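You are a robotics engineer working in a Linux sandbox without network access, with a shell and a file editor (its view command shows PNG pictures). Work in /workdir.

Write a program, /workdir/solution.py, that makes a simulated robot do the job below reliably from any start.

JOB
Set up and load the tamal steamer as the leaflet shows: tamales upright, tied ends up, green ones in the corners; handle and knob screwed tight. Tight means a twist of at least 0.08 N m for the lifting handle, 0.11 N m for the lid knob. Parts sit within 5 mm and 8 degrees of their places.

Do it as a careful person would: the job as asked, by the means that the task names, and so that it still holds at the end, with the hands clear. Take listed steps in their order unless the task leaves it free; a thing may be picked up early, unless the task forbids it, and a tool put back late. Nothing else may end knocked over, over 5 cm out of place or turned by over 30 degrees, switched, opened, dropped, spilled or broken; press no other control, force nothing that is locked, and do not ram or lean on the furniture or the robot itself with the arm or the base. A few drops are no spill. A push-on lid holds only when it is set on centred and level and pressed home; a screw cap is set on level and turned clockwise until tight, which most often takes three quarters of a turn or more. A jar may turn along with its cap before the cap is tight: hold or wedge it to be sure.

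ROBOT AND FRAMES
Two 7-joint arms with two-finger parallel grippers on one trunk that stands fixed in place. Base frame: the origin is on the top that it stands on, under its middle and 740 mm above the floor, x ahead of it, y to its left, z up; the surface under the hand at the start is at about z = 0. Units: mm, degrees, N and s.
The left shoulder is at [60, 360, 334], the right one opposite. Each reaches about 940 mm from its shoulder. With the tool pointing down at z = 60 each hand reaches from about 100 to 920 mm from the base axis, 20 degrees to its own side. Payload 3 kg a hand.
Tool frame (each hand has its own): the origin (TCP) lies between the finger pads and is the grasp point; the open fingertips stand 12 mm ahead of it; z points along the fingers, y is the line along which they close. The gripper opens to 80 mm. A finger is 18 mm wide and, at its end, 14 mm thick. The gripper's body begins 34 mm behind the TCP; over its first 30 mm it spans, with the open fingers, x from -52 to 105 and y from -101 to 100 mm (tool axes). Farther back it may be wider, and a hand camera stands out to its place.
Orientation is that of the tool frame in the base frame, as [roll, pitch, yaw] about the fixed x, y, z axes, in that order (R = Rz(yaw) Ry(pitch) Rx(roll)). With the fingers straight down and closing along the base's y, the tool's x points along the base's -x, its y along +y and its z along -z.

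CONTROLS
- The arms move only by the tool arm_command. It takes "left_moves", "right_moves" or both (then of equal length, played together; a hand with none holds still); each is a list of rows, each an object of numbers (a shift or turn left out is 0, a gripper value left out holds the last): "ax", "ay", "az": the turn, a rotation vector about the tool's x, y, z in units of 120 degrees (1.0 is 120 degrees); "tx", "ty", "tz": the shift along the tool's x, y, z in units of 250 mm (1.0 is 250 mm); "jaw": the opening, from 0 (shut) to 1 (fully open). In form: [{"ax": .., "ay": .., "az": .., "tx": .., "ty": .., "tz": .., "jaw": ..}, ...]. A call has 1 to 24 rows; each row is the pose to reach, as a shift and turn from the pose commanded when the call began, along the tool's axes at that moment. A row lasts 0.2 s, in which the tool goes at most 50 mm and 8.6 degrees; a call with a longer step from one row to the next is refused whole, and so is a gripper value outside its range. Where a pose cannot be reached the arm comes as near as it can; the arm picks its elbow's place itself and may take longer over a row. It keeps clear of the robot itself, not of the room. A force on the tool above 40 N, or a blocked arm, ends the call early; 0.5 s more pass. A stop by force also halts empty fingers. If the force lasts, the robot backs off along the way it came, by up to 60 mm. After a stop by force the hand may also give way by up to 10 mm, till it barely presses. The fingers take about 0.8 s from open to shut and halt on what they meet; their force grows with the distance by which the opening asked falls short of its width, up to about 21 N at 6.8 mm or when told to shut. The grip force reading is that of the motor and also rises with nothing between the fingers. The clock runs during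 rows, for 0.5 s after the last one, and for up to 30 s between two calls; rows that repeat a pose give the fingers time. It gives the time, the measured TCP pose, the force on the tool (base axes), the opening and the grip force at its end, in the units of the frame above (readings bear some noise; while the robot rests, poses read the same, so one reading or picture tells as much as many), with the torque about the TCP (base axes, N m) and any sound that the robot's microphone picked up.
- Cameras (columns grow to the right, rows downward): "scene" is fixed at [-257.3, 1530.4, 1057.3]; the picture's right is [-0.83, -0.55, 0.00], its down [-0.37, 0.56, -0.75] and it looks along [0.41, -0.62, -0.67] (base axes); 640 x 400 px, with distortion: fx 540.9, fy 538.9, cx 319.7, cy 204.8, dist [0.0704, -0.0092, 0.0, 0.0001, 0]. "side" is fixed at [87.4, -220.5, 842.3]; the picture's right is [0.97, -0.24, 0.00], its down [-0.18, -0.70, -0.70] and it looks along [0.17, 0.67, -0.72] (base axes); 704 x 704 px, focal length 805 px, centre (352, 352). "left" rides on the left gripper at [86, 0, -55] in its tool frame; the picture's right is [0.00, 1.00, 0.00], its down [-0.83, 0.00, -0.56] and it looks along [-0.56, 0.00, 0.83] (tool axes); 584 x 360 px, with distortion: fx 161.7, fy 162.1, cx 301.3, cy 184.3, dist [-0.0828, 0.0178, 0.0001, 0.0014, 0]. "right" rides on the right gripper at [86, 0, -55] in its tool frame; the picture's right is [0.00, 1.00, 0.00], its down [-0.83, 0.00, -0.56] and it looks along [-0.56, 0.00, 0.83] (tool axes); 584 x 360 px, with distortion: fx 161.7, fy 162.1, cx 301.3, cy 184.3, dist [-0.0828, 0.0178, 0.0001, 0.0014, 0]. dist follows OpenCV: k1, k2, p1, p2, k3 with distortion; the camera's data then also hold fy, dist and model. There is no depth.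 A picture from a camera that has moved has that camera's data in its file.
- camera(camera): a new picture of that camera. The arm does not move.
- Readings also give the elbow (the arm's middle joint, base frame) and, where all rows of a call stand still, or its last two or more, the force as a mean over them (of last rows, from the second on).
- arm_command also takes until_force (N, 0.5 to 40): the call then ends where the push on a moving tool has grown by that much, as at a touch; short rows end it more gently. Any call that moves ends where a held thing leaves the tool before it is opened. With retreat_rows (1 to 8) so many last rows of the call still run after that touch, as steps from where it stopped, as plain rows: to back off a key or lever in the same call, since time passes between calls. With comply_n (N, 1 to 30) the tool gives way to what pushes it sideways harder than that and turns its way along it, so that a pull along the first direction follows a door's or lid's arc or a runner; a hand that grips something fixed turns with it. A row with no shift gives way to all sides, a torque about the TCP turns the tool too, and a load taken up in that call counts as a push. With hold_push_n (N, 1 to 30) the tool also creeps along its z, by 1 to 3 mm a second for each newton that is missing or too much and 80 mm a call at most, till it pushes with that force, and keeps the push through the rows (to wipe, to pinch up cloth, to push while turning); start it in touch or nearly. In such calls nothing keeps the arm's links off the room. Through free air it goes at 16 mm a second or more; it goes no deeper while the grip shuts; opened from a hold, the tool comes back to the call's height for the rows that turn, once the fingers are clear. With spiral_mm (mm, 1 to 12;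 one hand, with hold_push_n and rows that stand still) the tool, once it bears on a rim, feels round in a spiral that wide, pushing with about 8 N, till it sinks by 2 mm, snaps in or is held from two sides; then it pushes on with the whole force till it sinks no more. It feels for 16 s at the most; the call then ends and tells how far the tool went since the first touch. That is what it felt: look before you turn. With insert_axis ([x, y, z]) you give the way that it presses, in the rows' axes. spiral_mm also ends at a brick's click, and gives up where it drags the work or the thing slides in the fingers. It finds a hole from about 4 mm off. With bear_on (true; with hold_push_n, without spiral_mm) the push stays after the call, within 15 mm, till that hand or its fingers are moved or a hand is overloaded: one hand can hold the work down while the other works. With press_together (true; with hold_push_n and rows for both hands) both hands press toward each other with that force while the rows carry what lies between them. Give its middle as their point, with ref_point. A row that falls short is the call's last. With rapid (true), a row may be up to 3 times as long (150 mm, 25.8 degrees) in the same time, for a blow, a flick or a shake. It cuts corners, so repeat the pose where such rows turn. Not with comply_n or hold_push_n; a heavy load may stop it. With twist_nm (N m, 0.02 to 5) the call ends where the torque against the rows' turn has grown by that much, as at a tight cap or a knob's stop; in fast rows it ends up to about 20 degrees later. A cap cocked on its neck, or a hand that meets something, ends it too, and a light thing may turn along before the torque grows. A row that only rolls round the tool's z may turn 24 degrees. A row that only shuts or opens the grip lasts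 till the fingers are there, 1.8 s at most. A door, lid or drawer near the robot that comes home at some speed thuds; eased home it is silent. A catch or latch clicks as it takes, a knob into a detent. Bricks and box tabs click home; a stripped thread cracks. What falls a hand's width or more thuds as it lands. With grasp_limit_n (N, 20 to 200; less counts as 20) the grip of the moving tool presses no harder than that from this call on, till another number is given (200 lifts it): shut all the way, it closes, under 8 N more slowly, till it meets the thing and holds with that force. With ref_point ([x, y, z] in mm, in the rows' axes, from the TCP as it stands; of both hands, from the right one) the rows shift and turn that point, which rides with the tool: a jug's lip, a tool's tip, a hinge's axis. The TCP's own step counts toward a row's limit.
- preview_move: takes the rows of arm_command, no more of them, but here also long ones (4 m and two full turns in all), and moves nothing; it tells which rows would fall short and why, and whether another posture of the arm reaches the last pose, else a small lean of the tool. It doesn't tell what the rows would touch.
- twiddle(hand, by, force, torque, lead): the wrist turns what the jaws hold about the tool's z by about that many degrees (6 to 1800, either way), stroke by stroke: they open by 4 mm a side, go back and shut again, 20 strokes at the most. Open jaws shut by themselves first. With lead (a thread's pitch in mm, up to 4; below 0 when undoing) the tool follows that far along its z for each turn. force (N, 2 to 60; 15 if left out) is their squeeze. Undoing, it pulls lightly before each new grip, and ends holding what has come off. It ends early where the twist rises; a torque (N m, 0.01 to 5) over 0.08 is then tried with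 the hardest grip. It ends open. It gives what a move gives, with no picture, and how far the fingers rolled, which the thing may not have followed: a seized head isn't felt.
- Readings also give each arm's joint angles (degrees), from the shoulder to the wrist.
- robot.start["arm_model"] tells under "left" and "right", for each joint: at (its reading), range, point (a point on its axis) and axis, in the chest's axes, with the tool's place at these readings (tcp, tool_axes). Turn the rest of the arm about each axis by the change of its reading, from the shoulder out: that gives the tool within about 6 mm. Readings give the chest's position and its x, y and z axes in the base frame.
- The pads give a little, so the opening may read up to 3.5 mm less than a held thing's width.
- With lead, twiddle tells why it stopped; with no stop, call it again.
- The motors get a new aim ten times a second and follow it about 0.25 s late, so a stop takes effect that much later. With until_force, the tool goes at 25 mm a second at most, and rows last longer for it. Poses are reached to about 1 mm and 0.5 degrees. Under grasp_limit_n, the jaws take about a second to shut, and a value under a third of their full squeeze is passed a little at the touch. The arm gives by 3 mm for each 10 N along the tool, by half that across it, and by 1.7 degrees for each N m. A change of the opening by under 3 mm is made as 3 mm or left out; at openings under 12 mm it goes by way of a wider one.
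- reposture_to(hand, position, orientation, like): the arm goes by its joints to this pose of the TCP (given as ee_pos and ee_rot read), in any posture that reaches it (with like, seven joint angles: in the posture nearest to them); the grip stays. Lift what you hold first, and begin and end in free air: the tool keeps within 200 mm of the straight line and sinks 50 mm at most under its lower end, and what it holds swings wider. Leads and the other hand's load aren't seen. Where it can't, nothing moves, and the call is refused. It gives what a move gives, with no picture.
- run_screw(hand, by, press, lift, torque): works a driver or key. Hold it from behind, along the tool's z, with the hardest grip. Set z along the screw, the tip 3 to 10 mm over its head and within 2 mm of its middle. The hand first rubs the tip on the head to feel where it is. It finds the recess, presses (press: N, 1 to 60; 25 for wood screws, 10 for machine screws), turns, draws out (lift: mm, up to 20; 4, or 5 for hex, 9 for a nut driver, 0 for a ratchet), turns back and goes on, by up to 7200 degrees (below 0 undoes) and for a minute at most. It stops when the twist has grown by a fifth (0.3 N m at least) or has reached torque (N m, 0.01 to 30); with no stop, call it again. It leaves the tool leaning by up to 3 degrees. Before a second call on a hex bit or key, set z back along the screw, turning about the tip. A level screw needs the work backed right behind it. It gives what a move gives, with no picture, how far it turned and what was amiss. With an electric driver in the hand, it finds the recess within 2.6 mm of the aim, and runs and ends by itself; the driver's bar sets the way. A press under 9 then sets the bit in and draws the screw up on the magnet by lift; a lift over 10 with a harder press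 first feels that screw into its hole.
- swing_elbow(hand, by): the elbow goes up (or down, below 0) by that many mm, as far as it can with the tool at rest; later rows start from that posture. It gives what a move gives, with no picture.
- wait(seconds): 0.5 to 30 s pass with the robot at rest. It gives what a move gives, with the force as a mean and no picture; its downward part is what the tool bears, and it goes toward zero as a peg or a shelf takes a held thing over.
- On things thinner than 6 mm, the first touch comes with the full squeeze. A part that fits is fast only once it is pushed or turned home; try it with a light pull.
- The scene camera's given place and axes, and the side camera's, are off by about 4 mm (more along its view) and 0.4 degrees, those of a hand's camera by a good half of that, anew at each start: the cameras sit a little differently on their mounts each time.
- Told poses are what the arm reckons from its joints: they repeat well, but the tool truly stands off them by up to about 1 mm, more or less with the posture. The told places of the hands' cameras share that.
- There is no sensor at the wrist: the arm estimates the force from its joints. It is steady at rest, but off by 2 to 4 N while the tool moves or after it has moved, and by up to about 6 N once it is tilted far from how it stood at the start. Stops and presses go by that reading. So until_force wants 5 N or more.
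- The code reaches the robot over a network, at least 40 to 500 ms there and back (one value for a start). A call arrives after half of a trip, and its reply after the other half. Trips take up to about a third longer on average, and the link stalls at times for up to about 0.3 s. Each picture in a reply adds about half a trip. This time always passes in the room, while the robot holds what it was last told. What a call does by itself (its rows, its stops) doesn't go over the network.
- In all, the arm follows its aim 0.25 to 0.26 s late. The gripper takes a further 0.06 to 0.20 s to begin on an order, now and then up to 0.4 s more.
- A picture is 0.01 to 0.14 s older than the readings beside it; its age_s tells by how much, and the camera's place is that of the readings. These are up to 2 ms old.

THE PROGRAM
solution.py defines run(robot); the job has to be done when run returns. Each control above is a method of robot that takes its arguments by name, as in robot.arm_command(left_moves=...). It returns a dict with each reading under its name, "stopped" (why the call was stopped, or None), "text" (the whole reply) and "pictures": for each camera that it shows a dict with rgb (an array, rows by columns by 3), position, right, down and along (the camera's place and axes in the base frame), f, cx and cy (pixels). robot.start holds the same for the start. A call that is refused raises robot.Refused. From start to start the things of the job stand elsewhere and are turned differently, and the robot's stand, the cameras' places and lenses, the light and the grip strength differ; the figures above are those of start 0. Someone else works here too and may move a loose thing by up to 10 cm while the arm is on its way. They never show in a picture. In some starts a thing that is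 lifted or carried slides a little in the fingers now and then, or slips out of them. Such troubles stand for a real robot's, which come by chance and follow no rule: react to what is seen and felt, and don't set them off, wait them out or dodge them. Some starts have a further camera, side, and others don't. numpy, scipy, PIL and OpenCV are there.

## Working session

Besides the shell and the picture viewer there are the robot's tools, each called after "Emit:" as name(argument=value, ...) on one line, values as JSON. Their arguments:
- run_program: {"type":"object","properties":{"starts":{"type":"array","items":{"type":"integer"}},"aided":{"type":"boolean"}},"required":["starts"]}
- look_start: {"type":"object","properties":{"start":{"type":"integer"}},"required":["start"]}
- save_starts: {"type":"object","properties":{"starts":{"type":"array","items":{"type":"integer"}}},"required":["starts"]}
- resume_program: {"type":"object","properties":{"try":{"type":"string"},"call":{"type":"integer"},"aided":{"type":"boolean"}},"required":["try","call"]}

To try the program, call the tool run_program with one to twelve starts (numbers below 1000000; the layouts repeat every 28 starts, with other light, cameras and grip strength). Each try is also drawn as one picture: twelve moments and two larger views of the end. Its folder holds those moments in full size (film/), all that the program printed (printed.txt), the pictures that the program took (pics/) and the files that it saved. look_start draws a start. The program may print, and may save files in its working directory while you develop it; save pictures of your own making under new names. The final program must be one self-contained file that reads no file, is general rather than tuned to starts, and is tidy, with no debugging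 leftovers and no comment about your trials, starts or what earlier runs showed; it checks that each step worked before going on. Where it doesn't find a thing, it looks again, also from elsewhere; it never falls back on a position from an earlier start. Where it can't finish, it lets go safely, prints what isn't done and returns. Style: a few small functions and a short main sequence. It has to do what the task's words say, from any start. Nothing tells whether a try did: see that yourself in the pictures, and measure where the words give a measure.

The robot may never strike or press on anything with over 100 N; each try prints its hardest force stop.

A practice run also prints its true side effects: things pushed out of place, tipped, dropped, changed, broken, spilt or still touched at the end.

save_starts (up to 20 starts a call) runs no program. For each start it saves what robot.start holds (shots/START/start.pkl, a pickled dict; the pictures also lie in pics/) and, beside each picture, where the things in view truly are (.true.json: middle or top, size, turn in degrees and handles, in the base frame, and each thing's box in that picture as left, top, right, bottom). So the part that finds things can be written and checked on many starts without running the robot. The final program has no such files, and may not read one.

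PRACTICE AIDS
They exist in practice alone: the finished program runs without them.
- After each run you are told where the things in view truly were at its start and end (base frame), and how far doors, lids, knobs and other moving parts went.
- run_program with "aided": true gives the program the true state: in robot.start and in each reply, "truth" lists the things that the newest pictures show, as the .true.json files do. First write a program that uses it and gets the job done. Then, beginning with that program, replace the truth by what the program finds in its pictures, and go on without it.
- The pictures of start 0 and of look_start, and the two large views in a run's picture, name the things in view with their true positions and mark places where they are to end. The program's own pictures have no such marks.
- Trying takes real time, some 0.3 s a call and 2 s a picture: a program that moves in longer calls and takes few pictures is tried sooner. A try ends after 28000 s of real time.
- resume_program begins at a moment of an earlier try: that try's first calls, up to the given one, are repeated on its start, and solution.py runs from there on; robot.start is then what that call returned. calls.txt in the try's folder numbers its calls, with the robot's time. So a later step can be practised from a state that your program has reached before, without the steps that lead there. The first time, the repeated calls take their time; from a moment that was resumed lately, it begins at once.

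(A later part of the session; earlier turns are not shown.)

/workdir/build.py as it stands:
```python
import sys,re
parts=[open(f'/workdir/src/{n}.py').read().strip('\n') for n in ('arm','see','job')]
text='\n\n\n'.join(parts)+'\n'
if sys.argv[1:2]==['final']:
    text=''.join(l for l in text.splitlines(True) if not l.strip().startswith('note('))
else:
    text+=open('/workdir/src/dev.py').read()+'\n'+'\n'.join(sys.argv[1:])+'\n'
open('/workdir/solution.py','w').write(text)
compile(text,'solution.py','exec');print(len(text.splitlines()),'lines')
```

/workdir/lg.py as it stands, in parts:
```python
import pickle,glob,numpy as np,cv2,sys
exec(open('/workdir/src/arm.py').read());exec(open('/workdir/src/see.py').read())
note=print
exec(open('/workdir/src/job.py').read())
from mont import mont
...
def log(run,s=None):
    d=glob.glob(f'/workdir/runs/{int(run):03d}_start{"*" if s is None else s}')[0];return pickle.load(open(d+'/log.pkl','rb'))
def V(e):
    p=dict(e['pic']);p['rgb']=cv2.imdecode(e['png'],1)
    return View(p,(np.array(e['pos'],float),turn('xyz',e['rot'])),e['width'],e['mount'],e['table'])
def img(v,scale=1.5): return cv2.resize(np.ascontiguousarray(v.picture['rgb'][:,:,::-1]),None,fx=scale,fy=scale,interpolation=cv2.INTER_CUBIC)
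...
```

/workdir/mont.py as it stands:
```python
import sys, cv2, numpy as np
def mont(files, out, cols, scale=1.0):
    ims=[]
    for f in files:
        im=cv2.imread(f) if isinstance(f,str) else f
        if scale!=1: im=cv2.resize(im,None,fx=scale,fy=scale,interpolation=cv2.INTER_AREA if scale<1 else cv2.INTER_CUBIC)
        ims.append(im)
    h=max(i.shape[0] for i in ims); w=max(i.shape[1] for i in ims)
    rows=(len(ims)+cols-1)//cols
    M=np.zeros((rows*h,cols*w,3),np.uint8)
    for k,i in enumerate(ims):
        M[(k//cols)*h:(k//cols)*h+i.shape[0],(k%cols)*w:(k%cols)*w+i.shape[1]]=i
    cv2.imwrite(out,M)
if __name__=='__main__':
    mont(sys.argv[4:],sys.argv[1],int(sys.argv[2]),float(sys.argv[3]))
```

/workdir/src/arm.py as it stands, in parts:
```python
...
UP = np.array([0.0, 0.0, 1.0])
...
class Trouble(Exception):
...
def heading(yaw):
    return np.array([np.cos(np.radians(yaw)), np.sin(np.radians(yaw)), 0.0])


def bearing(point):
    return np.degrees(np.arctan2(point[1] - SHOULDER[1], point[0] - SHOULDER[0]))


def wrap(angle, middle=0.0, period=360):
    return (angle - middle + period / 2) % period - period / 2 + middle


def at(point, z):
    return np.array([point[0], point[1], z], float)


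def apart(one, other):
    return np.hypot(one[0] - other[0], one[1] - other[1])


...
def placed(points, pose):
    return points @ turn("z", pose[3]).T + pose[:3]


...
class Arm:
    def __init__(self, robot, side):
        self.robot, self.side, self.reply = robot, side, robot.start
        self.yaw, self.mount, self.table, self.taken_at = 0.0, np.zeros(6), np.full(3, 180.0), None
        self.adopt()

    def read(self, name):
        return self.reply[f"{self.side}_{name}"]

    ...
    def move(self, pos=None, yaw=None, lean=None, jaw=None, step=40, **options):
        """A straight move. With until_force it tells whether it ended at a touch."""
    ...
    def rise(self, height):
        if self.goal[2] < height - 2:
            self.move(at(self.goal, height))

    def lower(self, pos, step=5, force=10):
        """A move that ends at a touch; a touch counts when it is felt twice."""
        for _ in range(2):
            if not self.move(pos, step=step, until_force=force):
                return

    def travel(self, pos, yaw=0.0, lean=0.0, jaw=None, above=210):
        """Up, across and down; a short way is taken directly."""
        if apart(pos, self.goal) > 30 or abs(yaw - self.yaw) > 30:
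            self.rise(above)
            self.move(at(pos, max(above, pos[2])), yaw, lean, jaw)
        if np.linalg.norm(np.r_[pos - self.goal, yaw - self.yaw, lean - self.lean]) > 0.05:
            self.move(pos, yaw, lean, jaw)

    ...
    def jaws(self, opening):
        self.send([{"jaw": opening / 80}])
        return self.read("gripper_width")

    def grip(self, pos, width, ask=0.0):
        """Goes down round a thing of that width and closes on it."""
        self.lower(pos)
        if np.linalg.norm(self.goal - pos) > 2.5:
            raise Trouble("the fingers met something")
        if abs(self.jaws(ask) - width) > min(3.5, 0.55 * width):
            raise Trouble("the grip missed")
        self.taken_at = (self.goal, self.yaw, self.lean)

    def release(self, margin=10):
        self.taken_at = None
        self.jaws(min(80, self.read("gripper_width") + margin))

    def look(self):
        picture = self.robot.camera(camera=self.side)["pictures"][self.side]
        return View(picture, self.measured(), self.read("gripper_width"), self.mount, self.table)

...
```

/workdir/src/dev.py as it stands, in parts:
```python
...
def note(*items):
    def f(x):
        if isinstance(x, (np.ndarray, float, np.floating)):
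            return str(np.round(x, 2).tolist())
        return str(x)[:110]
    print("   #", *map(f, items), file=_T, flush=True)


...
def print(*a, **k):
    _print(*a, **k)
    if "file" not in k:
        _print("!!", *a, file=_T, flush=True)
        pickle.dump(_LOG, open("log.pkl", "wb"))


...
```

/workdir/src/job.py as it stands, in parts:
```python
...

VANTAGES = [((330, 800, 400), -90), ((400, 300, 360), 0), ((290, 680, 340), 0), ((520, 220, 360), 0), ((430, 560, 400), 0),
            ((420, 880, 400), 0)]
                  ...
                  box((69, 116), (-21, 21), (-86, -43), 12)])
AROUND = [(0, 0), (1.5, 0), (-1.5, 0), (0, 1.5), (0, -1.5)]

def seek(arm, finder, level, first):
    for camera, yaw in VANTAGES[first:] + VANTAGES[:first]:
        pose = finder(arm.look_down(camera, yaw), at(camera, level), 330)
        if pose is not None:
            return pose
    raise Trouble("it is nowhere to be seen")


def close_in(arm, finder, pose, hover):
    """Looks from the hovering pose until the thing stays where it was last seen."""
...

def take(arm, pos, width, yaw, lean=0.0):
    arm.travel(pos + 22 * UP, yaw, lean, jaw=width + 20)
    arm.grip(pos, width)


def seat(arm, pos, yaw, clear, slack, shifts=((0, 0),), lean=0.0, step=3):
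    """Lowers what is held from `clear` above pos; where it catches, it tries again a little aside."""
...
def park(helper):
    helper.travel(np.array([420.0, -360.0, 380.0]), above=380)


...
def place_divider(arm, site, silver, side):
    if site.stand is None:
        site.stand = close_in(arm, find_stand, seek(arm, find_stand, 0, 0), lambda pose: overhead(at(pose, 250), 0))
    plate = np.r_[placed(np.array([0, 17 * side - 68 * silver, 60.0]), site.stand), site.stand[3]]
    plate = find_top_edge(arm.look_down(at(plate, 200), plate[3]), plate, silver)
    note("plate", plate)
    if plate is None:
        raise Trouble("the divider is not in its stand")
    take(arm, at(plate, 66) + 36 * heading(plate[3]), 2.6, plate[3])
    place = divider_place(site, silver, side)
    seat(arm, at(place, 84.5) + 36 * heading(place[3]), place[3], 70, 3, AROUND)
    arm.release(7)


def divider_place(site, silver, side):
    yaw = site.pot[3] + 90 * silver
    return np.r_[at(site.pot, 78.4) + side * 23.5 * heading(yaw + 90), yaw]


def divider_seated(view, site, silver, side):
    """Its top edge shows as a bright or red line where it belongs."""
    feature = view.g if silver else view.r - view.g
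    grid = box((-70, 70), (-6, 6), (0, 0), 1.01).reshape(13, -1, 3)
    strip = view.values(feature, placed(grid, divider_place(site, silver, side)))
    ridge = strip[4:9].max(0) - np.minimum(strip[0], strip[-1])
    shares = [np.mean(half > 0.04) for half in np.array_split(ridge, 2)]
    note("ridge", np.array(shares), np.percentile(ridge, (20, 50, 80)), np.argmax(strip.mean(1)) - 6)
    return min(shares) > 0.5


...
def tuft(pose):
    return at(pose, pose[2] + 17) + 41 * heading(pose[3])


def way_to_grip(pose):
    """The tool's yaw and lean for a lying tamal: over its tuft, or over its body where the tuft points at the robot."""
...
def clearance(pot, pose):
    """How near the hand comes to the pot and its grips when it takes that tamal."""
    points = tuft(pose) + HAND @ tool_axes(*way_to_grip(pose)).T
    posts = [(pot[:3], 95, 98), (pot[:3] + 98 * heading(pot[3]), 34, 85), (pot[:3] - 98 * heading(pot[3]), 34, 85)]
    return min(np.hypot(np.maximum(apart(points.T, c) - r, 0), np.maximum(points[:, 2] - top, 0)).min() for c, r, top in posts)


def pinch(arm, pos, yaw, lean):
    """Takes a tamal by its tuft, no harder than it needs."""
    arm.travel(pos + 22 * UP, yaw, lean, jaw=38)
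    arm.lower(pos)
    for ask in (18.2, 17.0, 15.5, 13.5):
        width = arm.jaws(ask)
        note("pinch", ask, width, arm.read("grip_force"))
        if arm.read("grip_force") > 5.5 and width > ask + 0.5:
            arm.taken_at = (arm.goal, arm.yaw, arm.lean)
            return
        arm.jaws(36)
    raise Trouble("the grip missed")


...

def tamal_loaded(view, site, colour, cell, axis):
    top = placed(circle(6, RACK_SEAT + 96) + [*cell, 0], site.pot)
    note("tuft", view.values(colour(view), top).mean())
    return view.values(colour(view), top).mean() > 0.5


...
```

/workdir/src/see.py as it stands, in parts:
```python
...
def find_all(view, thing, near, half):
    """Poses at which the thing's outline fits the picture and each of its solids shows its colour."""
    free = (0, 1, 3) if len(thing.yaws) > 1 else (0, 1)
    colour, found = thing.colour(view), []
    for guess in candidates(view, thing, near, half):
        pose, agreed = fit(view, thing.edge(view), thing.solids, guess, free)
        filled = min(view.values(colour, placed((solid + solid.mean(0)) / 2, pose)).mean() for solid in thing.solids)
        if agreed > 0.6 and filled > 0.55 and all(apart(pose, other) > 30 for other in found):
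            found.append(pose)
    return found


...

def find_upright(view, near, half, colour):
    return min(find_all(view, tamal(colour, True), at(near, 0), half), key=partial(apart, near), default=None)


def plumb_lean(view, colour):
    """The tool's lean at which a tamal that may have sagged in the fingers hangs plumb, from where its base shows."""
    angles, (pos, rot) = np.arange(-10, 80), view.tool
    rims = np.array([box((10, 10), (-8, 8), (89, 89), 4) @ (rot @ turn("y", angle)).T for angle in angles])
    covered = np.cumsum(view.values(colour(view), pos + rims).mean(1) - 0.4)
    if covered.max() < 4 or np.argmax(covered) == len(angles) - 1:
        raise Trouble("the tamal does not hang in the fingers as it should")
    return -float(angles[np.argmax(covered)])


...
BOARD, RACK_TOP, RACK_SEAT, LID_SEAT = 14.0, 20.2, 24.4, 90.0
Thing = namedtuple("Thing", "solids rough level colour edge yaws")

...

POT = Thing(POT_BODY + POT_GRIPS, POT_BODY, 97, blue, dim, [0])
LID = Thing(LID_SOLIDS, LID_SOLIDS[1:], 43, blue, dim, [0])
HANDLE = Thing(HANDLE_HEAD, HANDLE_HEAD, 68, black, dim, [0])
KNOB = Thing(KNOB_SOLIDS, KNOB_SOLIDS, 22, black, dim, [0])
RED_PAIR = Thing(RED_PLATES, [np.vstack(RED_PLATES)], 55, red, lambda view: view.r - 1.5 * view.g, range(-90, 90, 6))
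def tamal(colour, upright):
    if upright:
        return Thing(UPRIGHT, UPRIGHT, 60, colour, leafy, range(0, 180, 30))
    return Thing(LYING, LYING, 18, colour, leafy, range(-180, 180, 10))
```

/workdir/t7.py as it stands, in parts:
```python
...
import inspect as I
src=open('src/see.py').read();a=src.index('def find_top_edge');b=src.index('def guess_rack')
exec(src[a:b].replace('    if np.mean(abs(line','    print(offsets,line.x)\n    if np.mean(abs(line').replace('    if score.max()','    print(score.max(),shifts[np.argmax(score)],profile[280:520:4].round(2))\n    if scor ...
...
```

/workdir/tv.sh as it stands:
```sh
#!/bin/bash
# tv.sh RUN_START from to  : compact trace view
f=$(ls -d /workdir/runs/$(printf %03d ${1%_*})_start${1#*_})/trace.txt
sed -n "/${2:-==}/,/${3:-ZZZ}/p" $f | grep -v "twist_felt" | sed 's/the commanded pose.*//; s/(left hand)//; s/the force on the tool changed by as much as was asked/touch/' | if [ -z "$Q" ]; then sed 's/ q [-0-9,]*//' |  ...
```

View /workdir/v/a.png

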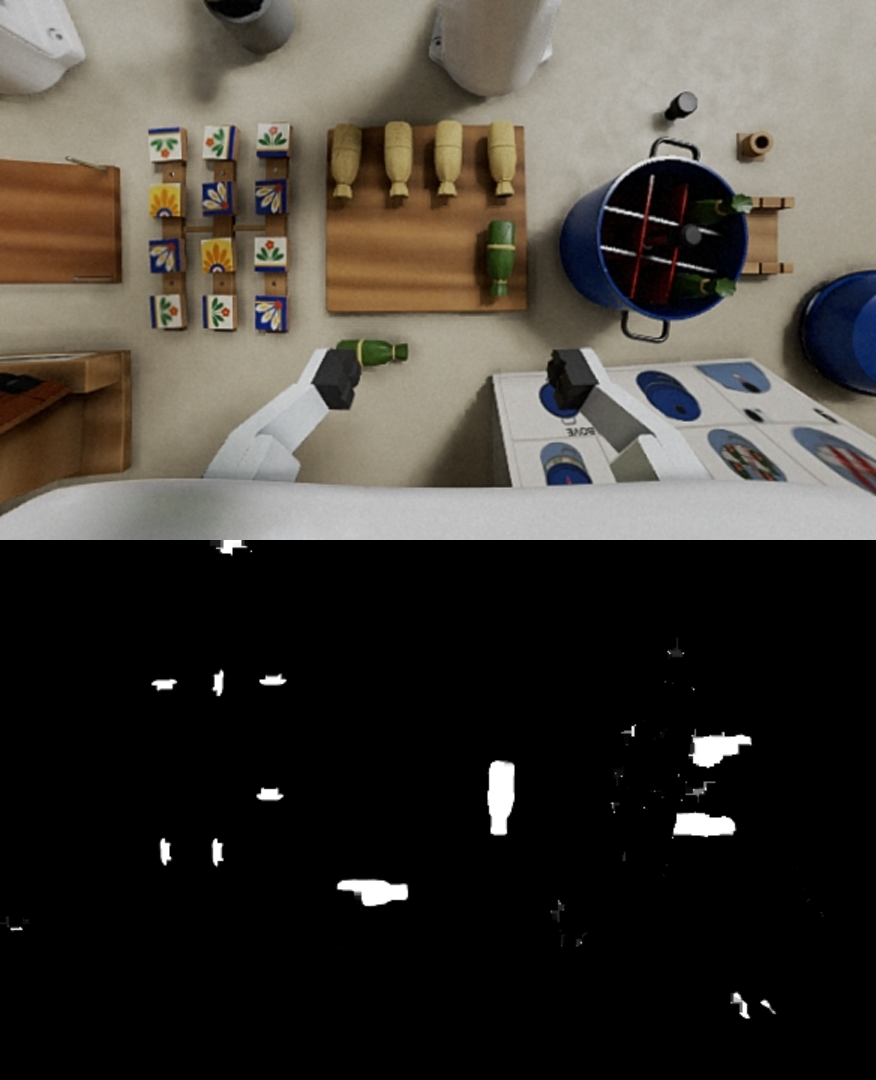

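```bash
cd /workdir && python3 - <<'E'
def sub(path, pairs):
    s=open(path).read()
    for a,b in pairs:
        assert s.count(a)==1,(a,s.count(a))
        s=s.replace(a,b)
    open(path,'w').write(s)
def between(path,a,b,new):
    s=open(path).read();i=s.index(a);j=s.index(b,i)
    open(path,'w').write(s[:i]+new+s[j:])
open('ed.py','w').write('''def sub(path, pairs):
    s=open(path).read()
    for a,b in pairs:
        assert s.count(a)==1,(a,s.count(a))
        s=s.replace(a,b)
    open(path,'w').write(s)
def between(path,a,b,new):
    s=open(path).read();i=s.index(a);j=s.index(b,i)
    open(path,'w').write(s[:i]+new+s[j:])
A,S,J='src/arm.py','src/see.py','src/job.py'
''')
A,S,J='src/arm.py','src/see.py','src/job.py'
sub(A,[('''        self.yaw, self.mount, self.table, self.taken_at = 0.0, np.zeros(6), np.full(3, 180.0), None
''','''        self.yaw, self.mount, self.table = 0.0, np.zeros(6), np.full(3, 180.0)
        self.strength, self.taken_at = None, None
'''),
('''    def grip(self, pos, width, ask=0.0):
        """Goes down round a thing of that width and closes on it."""''','''    def grip(self, pos, width):
        """Goes down round a rigid thing of that width and shuts on it."""'''),
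('self.jaws(ask) - width','self.jaws(0) - width'),
('''        self.taken_at = (self.goal, self.yaw, self.lean)
''','''        self.strength, self.taken_at = self.read("grip_force"), (self.goal, self.yaw, self.lean)
''')])
sub(S,[('''        if agreed > 0.6 and filled''','''        if agreed > thing.agreement and filled'''),
('''Thing = namedtuple("Thing", "solids rough level colour edge yaws")''','''Thing = namedtuple("Thing", "solids rough level colour edge yaws agreement", defaults=[[0], 0.6])'''),
('blue, dim, [0])\nLID','blue, dim)\nLID'),('43, blue, dim, [0])','43, blue, dim)'),('68, black, dim, [0])','68, black, dim)'),('22, black, dim, [0])','22, black, dim)'),
('colour, leafy, range(0, 180, 30))','colour, leafy, [90], 0.4)'),
])
between(S,'def find_upright','def plumb_lean','''def find_tamales(view, near, half, colour):
    """The poses of the lying and of the upright tamales of that colour."""
    lying = find_all(view, tamal(colour, False), near, half + 40)
    upright = find_all(view, tamal(colour, True), at(near, 0), half)
    return lying, [pose for pose in upright if all(apart(pose, other) > 50 for other in lying)]


''')
sub(J,[('((400, 300, 360), 0), ((290, 680, 340), 0), ((520, 220, 360), 0)','((480, 260, 360), 0), ((290, 680, 340), 0), ((330, 280, 380), 0)'),
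('''def take(arm, pos, width, yaw, lean=0.0):
    arm.travel(pos + 22 * UP, yaw, lean, jaw=width + 20)
''','''def take(arm, pos, width, yaw, lean=0.0, room=20):
    arm.jaws(width + room)
    arm.travel(pos + 22 * UP, yaw, lean)
'''),
('at(plate, 200), plate[3])','at(plate, 218), plate[3])'),
('''    take(arm, at(plate, 66) + 36 * heading(plate[3]), 2.6, plate[3])
    place = divider_place(site, silver, side)
    seat(arm, at(place, 84.5) + 36 * heading(place[3]), place[3], 70, 3, AROUND)
''','''    gap = {station: apart(plate[:3] + station * heading(plate[3]), site.pot) for station in (36, 58, -58)}
    station = 36 if gap[36] > 140 else max(gap, key=gap.get)
    take(arm, at(plate, 66) + station * heading(plate[3]), 2.6, plate[3], room=10)
    place = divider_place(site, silver, side)
    seat(arm, at(place, 84.5) + abs(station) * heading(place[3]), place[3] - 180 * (station < 0), 70, 3, AROUND)
'''),
('return min(shares) > 0.5','return min(shares) > 0.7'),
])
between(J,'def pinch(','def tamal_loaded','''def pinch(arm, pos, yaw, lean, colour):
    """Takes a tamal by its tuft with about 10 N; a firmer grip would crush a banana leaf."""
    arm.travel(pos + 22 * UP, yaw, lean, jaw=38)
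    arm.lower(pos)
    for narrower in (0, 1.8, 3.6):
        ask = TUFT_WIDTH[colour] - max(2.2, 68 / arm.strength) - narrower
        width = arm.jaws(ask)
        note("pinch", ask, width, arm.read("grip_force"))
        if arm.read("grip_force") > 4.5 and width > ask + 0.5:
            arm.taken_at = (arm.goal, arm.yaw, arm.lean)
            return
        arm.jaws(36)
    raise Trouble("the grip missed")


def rake(arm, site, pose):
    """The other hand draws a lying tamal away from the pot."""
    helper = site.helper
    start = at(pose, pose[2] + 22) + np.clip(275 - pose[0], -9, 41) * heading(pose[3]) + 34 * heading(pose[3] + 90)
    arm.travel(np.array([300.0, 800.0, 300.0]))
    try:
        helper.travel(start + 100 * UP, 255, 30, jaw=4, above=300)
        helper.lower(start)
        helper.move(helper.goal + 62 * heading(280), step=5, until_force=10)
        helper.move(helper.goal - 4 * heading(280))
    finally:
        park(helper)


def stand_up(arm, site, pose, colour):
    """Carries a lying tamal to the bare spot, and stands it there or lays it out for a better grip."""
    yaw, lean = way_to_grip(pose)
    pinch(arm, tuft(pose), yaw, lean, colour)
    arm.move(at(arm.goal, 118), step=15)
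    if abs(wrap(yaw - pose[3])) > 90:
        arm.move(at(site.spot, 118) + 41 * heading(30), -150)
        arm.move(at(arm.goal, 18), step=8)
    else:
        arm.move(at(site.spot, 118), site.spot[3])
        arm.move(lean=max(lean - 90, -30))
        arm.move(lean=max(plumb_lean(arm.look(), colour), -62))
        note("plumb", lean - 90, arm.lean)
        arm.move(at(site.spot, 90), step=5)
    arm.release(20)
    arm.rise(140)


def next_tamal(view, near, half, colour, site):
    """An upright tamal outside the pot or else the lying one nearest to the bare spot, and whether it is upright."""
    lying, upright = ([pose for pose in poses if apart(pose, site.pot) > 115] for poses in find_tamales(view, near, half, colour))
    note("tamales", len(lying), *upright)
    if site.spot is None and lying:
        x, y, _, yaw = np.median(lying, 0)
        site.spot = np.array([x + (125 - (170 - y) * heading(yaw)[1]) / heading(yaw)[0], 170, 0, yaw - 90])
        note("spot", site.spot)
    return (upright[0], True) if upright else (min(lying, key=partial(apart, site.spot)), False) if lying else None


def upright_tamal(arm, site, colour):
    """Gives the place of a tamal of that colour that stands on its base, and stands one up if need be."""
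    for _ in range(5):
        pose, upright = seek(arm, partial(next_tamal, colour=colour, site=site), BOARD, 1)
        if not upright and clearance(site.pot, pose) < 8:
            rake(arm, site, pose)
            continue
        if not upright:
            pose = close_in(arm, partial(find_lying, colour=colour), pose, lambda p: (tuft(p) + 60 * UP, *way_to_grip(p), 60))
            stand_up(arm, site, pose, colour)
            pose = site.spot
        arm.travel(at(pose, 140), site.spot[3], 30, jaw=60, above=210 if upright else 140)
        found = find_tamales(arm.look(), pose, 40, colour)[1]
        note("standing", *found)
        if found:
            return found[0]
    raise Trouble("no tamal could be stood up")


def load_tamal(arm, site, colour, cell, axis):
    pose = upright_tamal(arm, site, colour)
    pinch(arm, at(pose, 90), site.spot[3], 30, colour)
    place = placed(np.array([*cell, RACK_SEAT + 91.5]), site.pot)
    yaw = wrap(site.pot[3] + axis, bearing(place), 180)
    arm.move(at(arm.goal, 150), step=15)
    arm.move(at(site.pot, 150) + (at(pose, 0) - at(site.pot, 0)) * min(1, 190 / apart(pose, site.pot)))
    arm.travel(at(place, 228), yaw, 30, above=228)
    seat(arm, place, yaw, 112, 20, [(0, 0), (2, 0), (-2, 0)], 30, step=5)
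    arm.release(10)


''')
sub(J,[('AROUND = [','TUFT_WIDTH = {green: 20.4, corn: 21.8}\nAROUND = [')])
E
python3 build.py
```

```text
1038 lines
```

Emit:
run_program(starts=[0,6,7], aided=true)

```text
start 0: the program ran to its end; ended at 720 s after 399 calls; force stops 1, the hardest at 40 N; side effects: none; picture: runs/029_start0/film.png
truly, at the start (base frame, mm): tamal steamer pot middle [358.0, 552.0, 49.0], turned -101.0 degrees; steaming rack middle [178.0, 944.0, 25.0], turned -111.0 degrees; silver divider middle [340.0, 734.0, 33.0], turned 0.0 degrees; red divider middle [340.0, 802.0, 33.0], turned 0.0 degrees; silver divider middle [340.0, 700.0, 33.0], turned 0.0 degrees; red divider middle [340.0, 768.0, 33.0], turned 0.0 degrees; banana-leaf tamal middle [378.0, 365.0, 28.0], turned -93.0 degrees; banana-leaf tamal middle [379.0, 300.0, 28.0], turned -88.0 degrees; banana-leaf tamal middle [380.0, 227.0, 28.0], turned -91.0 degrees; banana-leaf tamal middle [380.0, 161.0, 28.0], turned -86.0 degrees; corn-husk tamal middle [243.0, 369.0, 28.0], turned -87.0 degrees; corn-husk tamal middle [244.0, 295.0, 28.0], turned -92.0 degrees; corn-husk tamal middle [245.0, 228.0, 28.0], turned -89.0 degrees; corn-husk tamal middle [245.0, 153.0, 28.0], turned -94.0 degrees; domed steamer lid middle [491.0, 951.0, 34.0], turned -107.0 degrees; lifting handle middle [195.0, 780.0, 39.0], turned -90.0 degrees
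truly, at the end (base frame, mm): tamal steamer pot middle [358.0, 552.0, 49.0], turned -101.0 degrees; steaming rack middle [360.0, 555.0, 29.0], turned -136.0 degrees; silver divider middle [336.0, 556.0, 51.0], turned 79.0 degrees; red divider middle [364.0, 575.0, 51.0], turned -11.0 degrees; silver divider middle [382.0, 547.0, 51.0], turned 79.0 degrees; red divider middle [354.0, 529.0, 51.0], turned -11.0 degrees; banana-leaf tamal middle [396.0, 499.0, 73.0], turned -101.0 degrees; banana-leaf tamal middle [306.0, 516.0, 73.0], turned -101.0 degrees; banana-leaf tamal middle [413.0, 587.0, 73.0], turned -100.0 degrees; banana-leaf tamal middle [324.0, 607.0, 73.0], turned -101.0 degrees; corn-husk tamal middle [243.0, 369.0, 28.0], turned -87.0 degrees; corn-husk tamal middle [244.0, 295.0, 28.0], turned -92.0 degrees; corn-husk tamal middle [244.0, 228.0, 28.0], turned -89.0 degrees; corn-husk tamal middle [430.0, 178.0, 32.0], turned -7.0 degrees; domed steamer lid middle [491.0, 951.0, 34.0], turned -107.0 degrees; lifting handle middle [360.0, 555.0, 81.0], turned -85.0 degrees
Trouble with a green tamal: the hand met something on its way.
Trouble with a corn tamal: it slipped out of the fingers.
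Trouble with a corn tamal: it was lost from sight.
Trouble with a corn tamal: it was lost from sight.
Trouble with a corn tamal: it was lost from sight.
Not done: a corn tamal, a corn tamal, a corn tamal, a corn tamal, the lid, the knob, tightening the knob

start 6: the program ran to its end; ended at 921 s after 435 calls; force stops 1, the hardest at 40 N; side effects: none; picture: runs/029_start6/film.png
truly, at the start (base frame, mm): tamal steamer pot middle [354.0, 587.0, 49.0], turned -90.0 degrees; steaming rack middle [268.0, 967.0, 25.0], turned -70.0 degrees; silver divider middle [340.0, 734.0, 33.0], turned 0.0 degrees; red divider middle [340.0, 802.0, 33.0], turned 0.0 degrees; silver divider middle [340.0, 700.0, 33.0], turned 0.0 degrees; red divider middle [340.0, 768.0, 33.0], turned 0.0 degrees; banana-leaf tamal middle [411.0, 335.0, 28.0], turned -115.0 degrees; banana-leaf tamal middle [386.0, 274.0, 28.0], turned -110.0 degrees; banana-leaf tamal middle [359.0, 207.0, 28.0], turned -113.0 degrees; banana-leaf tamal middle [334.0, 146.0, 28.0], turned -108.0 degrees; corn-husk tamal middle [288.0, 391.0, 28.0], turned -109.0 degrees; corn-husk tamal middle [260.0, 322.0, 28.0], turned -114.0 degrees; corn-husk tamal middle [234.0, 259.0, 28.0], turned -111.0 degrees; corn-husk tamal middle [206.0, 191.0, 28.0], turned -116.0 degrees; domed steamer lid middle [490.0, 952.0, 34.0], turned -97.0 degrees; lifting handle middle [195.0, 780.0, 39.0], turned -90.0 degrees
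truly, at the end (base frame, mm): tamal steamer pot middle [354.0, 587.0, 49.0], turned -90.0 degrees; steaming rack middle [356.0, 587.0, 29.0], turned -102.0 degrees; silver divider middle [331.0, 587.0, 51.0], turned 90.0 degrees; red divider middle [354.0, 610.0, 51.0], turned 0.0 degrees; silver divider middle [378.0, 587.0, 51.0], turned -90.0 degrees; red divider middle [354.0, 563.0, 51.0], turned 0.0 degrees; banana-leaf tamal middle [401.0, 541.0, 73.0], turned -90.0 degrees; banana-leaf tamal middle [400.0, 631.0, 73.0], turned -90.0 degrees; banana-leaf tamal middle [310.0, 631.0, 73.0], turned -90.0 degrees; banana-leaf tamal middle [311.0, 541.0, 73.0], turned -89.0 degrees; corn-husk tamal middle [288.0, 391.0, 28.0], turned -109.0 degrees; corn-husk tamal middle [356.0, 635.0, 73.0], turned 1.0 degrees; corn-husk tamal middle [307.0, 585.0, 73.0], turned -90.0 degrees; corn-husk tamal middle [595.0, 215.0, 14.0], turned 138.0 degrees; domed steamer lid middle [490.0, 952.0, 34.0], turned -97.0 degrees; lifting handle middle [356.0, 587.0, 81.0], turned -84.0 degrees
Trouble with a corn tamal: it slipped out of the fingers.
Trouble with a corn tamal: the hand met something on its way.
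Trouble with a corn tamal: the hand met something on its way.
Trouble with a corn tamal: the hand met something on its way.
Not done: a corn tamal, a corn tamal, the lid, the knob, tightening the knob

start 7: the program ran to its end; ended at 625 s after 357 calls; force stops 0; side effects: ts leaf0 broken; picture: runs/029_start7/film.png
truly, at the start (base frame, mm): tamal steamer pot middle [299.0, 551.0, 49.0], turned -89.0 degrees; steaming rack middle [199.0, 957.0, 25.0], turned -116.0 degrees; silver divider middle [340.0, 734.0, 33.0], turned 0.0 degrees; red divider middle [340.0, 802.0, 33.0], turned 0.0 degrees; silver divider middle [340.0, 700.0, 33.0], turned 0.0 degrees; red divider middle [340.0, 768.0, 33.0], turned 0.0 degrees; banana-leaf tamal middle [353.0, 377.0, 28.0], turned -91.0 degrees; banana-leaf tamal middle [356.0, 312.0, 28.0], turned -86.0 degrees; banana-leaf tamal middle [358.0, 239.0, 28.0], turned -89.0 degrees; banana-leaf tamal middle [361.0, 174.0, 28.0], turned -84.0 degrees; corn-husk tamal middle [218.0, 377.0, 28.0], turned -85.0 degrees; corn-husk tamal middle [221.0, 303.0, 28.0], turned -90.0 degrees; corn-husk tamal middle [223.0, 236.0, 28.0], turned -87.0 degrees; corn-husk tamal middle [226.0, 162.0, 28.0], turned -92.0 degrees; domed steamer lid middle [523.0, 943.0, 34.0], turned -71.0 degrees; lifting handle middle [195.0, 780.0, 39.0], turned -90.0 degrees
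truly, at the end (base frame, mm): tamal steamer pot middle [299.0, 551.0, 49.0], turned -89.0 degrees; steaming rack middle [297.0, 554.0, 29.0], turned -159.0 degrees; silver divider middle [275.0, 552.0, 51.0], turned 91.0 degrees; red divider middle [298.0, 576.0, 51.0], turned 1.0 degrees; silver divider middle [322.0, 552.0, 51.0], turned 91.0 degrees; red divider middle [299.0, 528.0, 51.0], turned 1.0 degrees; banana-leaf tamal middle [484.0, 168.0, 49.0], turned -177.0 degrees; banana-leaf tamal middle [254.0, 506.0, 73.0], turned -89.0 degrees; banana-leaf tamal middle [343.0, 599.0, 73.0], turned -89.0 degrees; banana-leaf tamal middle [254.0, 597.0, 73.0], turned -89.0 degrees; corn-husk tamal middle [218.0, 377.0, 28.0], turned -85.0 degrees; corn-husk tamal middle [221.0, 303.0, 28.0], turned -90.0 degrees; corn-husk tamal middle [223.0, 236.0, 28.0], turned -87.0 degrees; corn-husk tamal middle [226.0, 162.0, 28.0], turned -92.0 degrees; domed steamer lid middle [523.0, 943.0, 34.0], turned -71.0 degrees; lifting handle middle [297.0, 554.0, 81.0], turned -95.0 degrees
Trouble with a green tamal: it slipped out of the fingers.
Trouble with a green tamal: it was lost from sight.
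Trouble with a green tamal: the grip missed.
Trouble with a green tamal: it slipped out of the fingers.
Not done: a green tamal, a corn tamal, a corn tamal, a corn tamal, a corn tamal, the lid, the knob, tightening the knob
```

```bash
cd /workdir; for s in 0 6 7; do echo "=== $s"; grep -h "# pinch\|# plumb\|!!" runs/029_start$s/trace.txt | sed 's/   # //' | tr '\n' ';' | cut -c1-1500; echo; done; echo; grep -n -B6 -A1 "!!" runs/029_start0/trace.txt | head -24 | cut -c1-230
```

```text
=== 0
pinch 17.11 20.1 9.1;plumb -60 -18.0;!! Trouble with a green tamal: the hand met something on its way.;pinch 17.11 20.1 9.3;plumb -60 -6.0;pinch 17.11 20.1 10.5;pinch 17.11 20.4 9.9;plumb -60 -62.0;pinch 17.11 20.4 9.7;pinch 17.11 20.4 9.8;plumb -60 -62.0;pinch 17.11 20.4 9.0;pinch 17.11 20.4 10.2;plumb -60 -62.0;pinch 17.11 20.4 9.6;pinch 18.51 21.8 10.6;plumb -60 -62.0;pinch 18.51 21.8 10.1;!! Trouble with a corn tamal: it slipped out of the fingers.;!! Trouble with a corn tamal: it was lost from sight.;!! Trouble with a corn tamal: it was lost from sight.;!! Trouble with a corn tamal: it was lost from sight.;!! Not done: a corn tamal, a corn tamal, a corn tamal, a corn tamal, the lid, the knob, tightening the knob;

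=== 6
pinch 18.2 19.7 12.8;plumb -60 -62.0;pinch 18.2 20.2 15.4;pinch 18.2 19.9 13.1;plumb -60 -62.0;pinch 18.2 19.9 15.8;pinch 18.2 19.7 13.5;plumb -60 -62.0;pinch 18.2 19.7 13.1;pinch 18.2 19.4 12.1;plumb -60 -62.0;pinch 18.2 19.7 12.5;pinch 19.6 21.8 16.1;plumb -60 -62.0;pinch 19.6 21.6 12.2;pinch 19.6 22.1 16.4;plumb -60 -62.0;pinch 19.6 21.6 12.1;pinch 19.6 21.8 16.7;plumb -60 -62.0;pinch 19.6 21.6 16.1;!! Trouble with a corn tamal: it slipped out of the fingers.;!! Trouble with a corn tamal: the hand met something on its way.;!! Trouble with a corn tamal: the hand met something on its way.;!! Trouble with a corn tamal: the hand met something on its way.;!! Not done: a corn tamal, a corn tamal, the lid, the knob, tightening the knob;

=== 7
pinch 18.2 19.7 15.5;plumb -60 -62.0;pinch 18.2 19.7 10.1;pinch 18.2 19.2 8.9;plumb -60 -52.0;pinch 18.2 19.2 9.6;pinch 18.2 19.7 12.7;plumb -60 -60.0;pinch 18.2 19.2 6.0;!! Trouble with a green tamal: it slipped out of the fingers.;!! Trouble with a green tamal: it was lost from sight.;pinch 18.2 18.0 0.0;pinch 16.4 16.3 1.6;pinch 14.6 15.1 8.9;!! Trouble with a green tamal: the grip missed.;pinch 18.2 18.0 0.0;pinch 16.4 16.3 1.3;pinch 14.6 15.4 4.8;plumb -60 -59.0;pinch 18.2 18.5 0.0;pinch 16.4 16.6 0.1;!! Trouble with a green tamal: it slipped out of the fingers.;!! Not done: a green tamal, a corn tamal, a corn tamal, a corn tamal, a corn tamal, the lid, the knob, tightening the knob;


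234-351 l stand_up<upright_tamal n13 504.8,169.2,117.9 y-90 l30 F 0.4,-0.2,-0.6 T 0.07 w 20.1 9.1 q 10,20,21,127,-39,58,-31
235-354 l stand_up<upright_tamal n8 505.1,170.0,118.3 y-90 l-30 F 0.0,1.8,-0.5 T -0.29 w 20.1 8.8 q -44,24,61,145,29,18,-103
236-   look 31
237-355 l stand_up<upright_tamal n2 505.3,169.8,117.9 y-90 l-18 F -0.2,0.6,1.1 T -0.25 w 20.1 9.3 q -27,16,46,144,16,20,-87
238-   # plumb -60 -18.0
239-357 l stand_up<upright_tamal n6 505.5,169.9,93.3 y-90 l-18 F 0.5,1.5,-0.4 T -0.21 w 20.1 9.8 q -24,20,43,144,13,16,-86 stops so far: 1, the hardest at 40 N stopped in row 6 (left hand): the force on the tool passed its limit a
240:!! Trouble with a green tamal: the hand met something on its way.
241-359 l travel<recover n4 504.8,170.2,235.2 y-90 l-18 F 1.8,0.6,2.7 T -0.21 w 20.1 8.6 q -34,-8,54,141,36,43,-96 stops so far: 1, the hardest at 40 N
--
448-   # standing [504.65, 166.43, 0.0, 90.0]
449-649 l travel<pinch n1 504.7,166.1,111.5 y-90 l30 F 0.7,1.3,1.6 T 0.07 w 37.7 0.0 q -13,27,45,126,-50,65,-23 stops so far: 1, the hardest at 40 N
450-650 l lower<pinch n5 504.3,166.4,89.9 y-90 l30 F 1.6,0.9,2.2 T 0.18 w 37.7 0.1 q -11,30,43,126,-53,64,-21 stops so far: 1, the hardest at 40 N
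451-652 l jaws<pinch n1 504.3,166.5,90.0 y-90 l30 F 1.6,1.0,2.1 T 0.18 w 21.8 10.1 q -11,30,43,126,-53,64,-21 stops so far: 1, the hardest at 40 N
452-   # pinch 18.51 21.8 10.1
453-653 l load_tamal n4 504.5,165.7,149.7 y-90 l30 F 0.0,-0.4,-0.4 T 0.2 w 18.0 0.0 q -16,22,49,127,-46,67,-27 stops so far: 1, the hardest at 40 N stopped in row 4 (left hand): the held thing left the tool; the commanded pose is 
454:!! Trouble with a corn tamal: it slipped out of the fingers.
455-654 l jaws<release n1 504.5,165.7,149.6 y-90 l30 F 0.1,-0.3,-0.4 T 0.2 w 28.2 0.0 q -16,22,49,126,-46,67,-27 stops so far: 1, the hardest at 40 N
--
464-   look 59
465-   # tamales 4
466-670 l travel<close_in n5 387.6,181.5,209.9 y-5 l-0 F -0.5,0.9,-0.3 T -0.24 w 59.5 0.1 q -16,-27,48,158,29,44,3 stops so far: 1, the hardest at 40 N
467-672 l travel<close_in n3 387.9,181.2,90.8 y-5 l0 F 0.1,2.4,1.6 T -0.12 w 59.5 0.1 q -34,7,57,160,-21,17,39 stops so far: 1, the hardest at 40 N
468-   look 60
469-   # close None
```

```bash
cd /workdir && python3 - <<'E'
from lg import *
ims=[]
for s,ks in ((0,(59,60)),(6,()),(7,())):
    L=log(29,s)
    print(s,[(k,e['tag']) for k,e in enumerate(L)][-14:])
for s,k in ((0,59),(0,60),(0,31),(0,35)):
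    e=log(29,s)[k];ims.append(img(V(e),1.2));print([ (t['centre'],t['yaw'],t['tilt'],t['foot_top_z']) for t in e['truth'] if 'tamal' in t['name'] and 400<t['centre'][0] and t['centre'][1]<300],e['pos'],e['rot'])
mont(ims,'v/a.png',2)
E
./tv.sh 29_6 "!! Trouble with a corn tamal: it slipped" | cut -c1-200 | head -30
```

```text
0 [(54, 'close_in'), (55, 'close_in'), (56, 'stand_up'), (57, 'upright_tamal'), (58, 'look_down'), (59, 'look_down'), (60, 'close_in'), (61, 'look_down'), (62, 'look_down'), (63, 'close_in'), (64, 'look_down'), (65, 'look_down'), (66, 'close_in'), (67, 'look_down')]
6 [(56, 'stand_up'), (57, 'upright_tamal'), (58, 'look_down'), (59, 'look_down'), (60, 'close_in'), (61, 'stand_up'), (62, 'upright_tamal'), (63, 'look_down'), (64, 'look_down'), (65, 'look_down'), (66, 'look_down'), (67, 'look_down'), (68, 'look_down'), (69, 'look_down')]
7 [(45, 'look_down'), (46, 'close_in'), (47, 'look_down'), (48, 'look_down'), (49, 'close_in'), (50, 'look_down'), (51, 'look_down'), (52, 'close_in'), (53, 'look_down'), (54, 'look_down'), (55, 'close_in'), (56, 'stand_up'), (57, 'upright_tamal'), (58, 'look_down')]
[([430.0, 178.0, 32.0], -7.0, 90, [14.0, 50.0])] [520.4, 259.7, 264.9] [179.4, -34.2, -179.9]
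[([430.0, 178.0, 32.0], -7.0, 90, [14.0, 50.0])] [387.9, 181.2, 90.8] [179.9, -0.1, 175.2]
[([501.0, 154.0, 75.0], 179.0, 13, [23.0, 127.0])] [505.1, 170.0, 118.3] [180.0, 30.0, 90.3]
[([501.0, 145.0, 77.0], 178.0, 23, [25.0, 130.0])] [505.5, 169.9, 118.1] [179.8, 30.2, 90.2]
!! Trouble with a corn tamal: it slipped out of the fingers.
847 l jaws<release n1 479.3,165.3,149.3 y-112 l30 F 1.0,-0.1,-2.3 T 0.02 w 30.0 0.0
848 l recover n3 478.8,165.6,235.0 y-112 l30 F -0.5,0.0,-1.8 T -0.01 w 30.0 0.1
   look 63
   # pot [355.09, 586.57, 0.0, 0.0]
   # tuft 0.0
   look 64
   # tamales 2
!! Trouble with a corn tamal: the hand met something on its way.
871 l jaws<release n1 619.4,247.2,157.7 y48 l30 F 0.6,-1.6,-0.2 T -0.01 w 69.6 0.1 stops so far: 1, the hardest at 40 N
872 l recover n2 619.2,248.2,236.2 y48 l30 F 1.2,-1.1,-1.2 T -0.05 w 69.6 0.0 stops so far: 1, the hardest at 40 N
   look 65
   # pot [355.14, 586.64, 0.0, 0.03]
   # tuft 0.0
   look 66
   # tamales 2
!! Trouble with a corn tamal: the hand met something on its way.
891 l jaws<release n1 619.3,247.4,125.4 y48 l30 F 1.2,-1.3,-0.3 T -0.15 w 69.6 0.0 stops so far: 2, the hardest at 40 N
892 l recover n3 619.6,247.6,235.9 y48 l30 F 1.5,-0.7,-0.1 T -0.08 w 69.6 0.0 stops so far: 2, the hardest at 40 N
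   look 67
   # pot [355.08, 586.62, 0.0, 0.03]
   # tuft 0.0
   look 68
   # tamales 2
!! Trouble with a corn tamal: the hand met something on its way.
912 l jaws<release n1 618.5,246.3,90.3 y48 l30 F 1.4,-1.0,0.1 T 0.04 w 69.6 0.0 stops so far: 3, the hardest at 40 N
914 l recover n4 619.1,246.6,236.1 y48 l30 F 2.3,-1.4,-0.6 T -0.39 w 69.6 0.1 stops so far: 3, the hardest at 40 N
   look 69
   # pot [355.03, 586.8, 0.0, 0.01]
   # tuft 0.0
```

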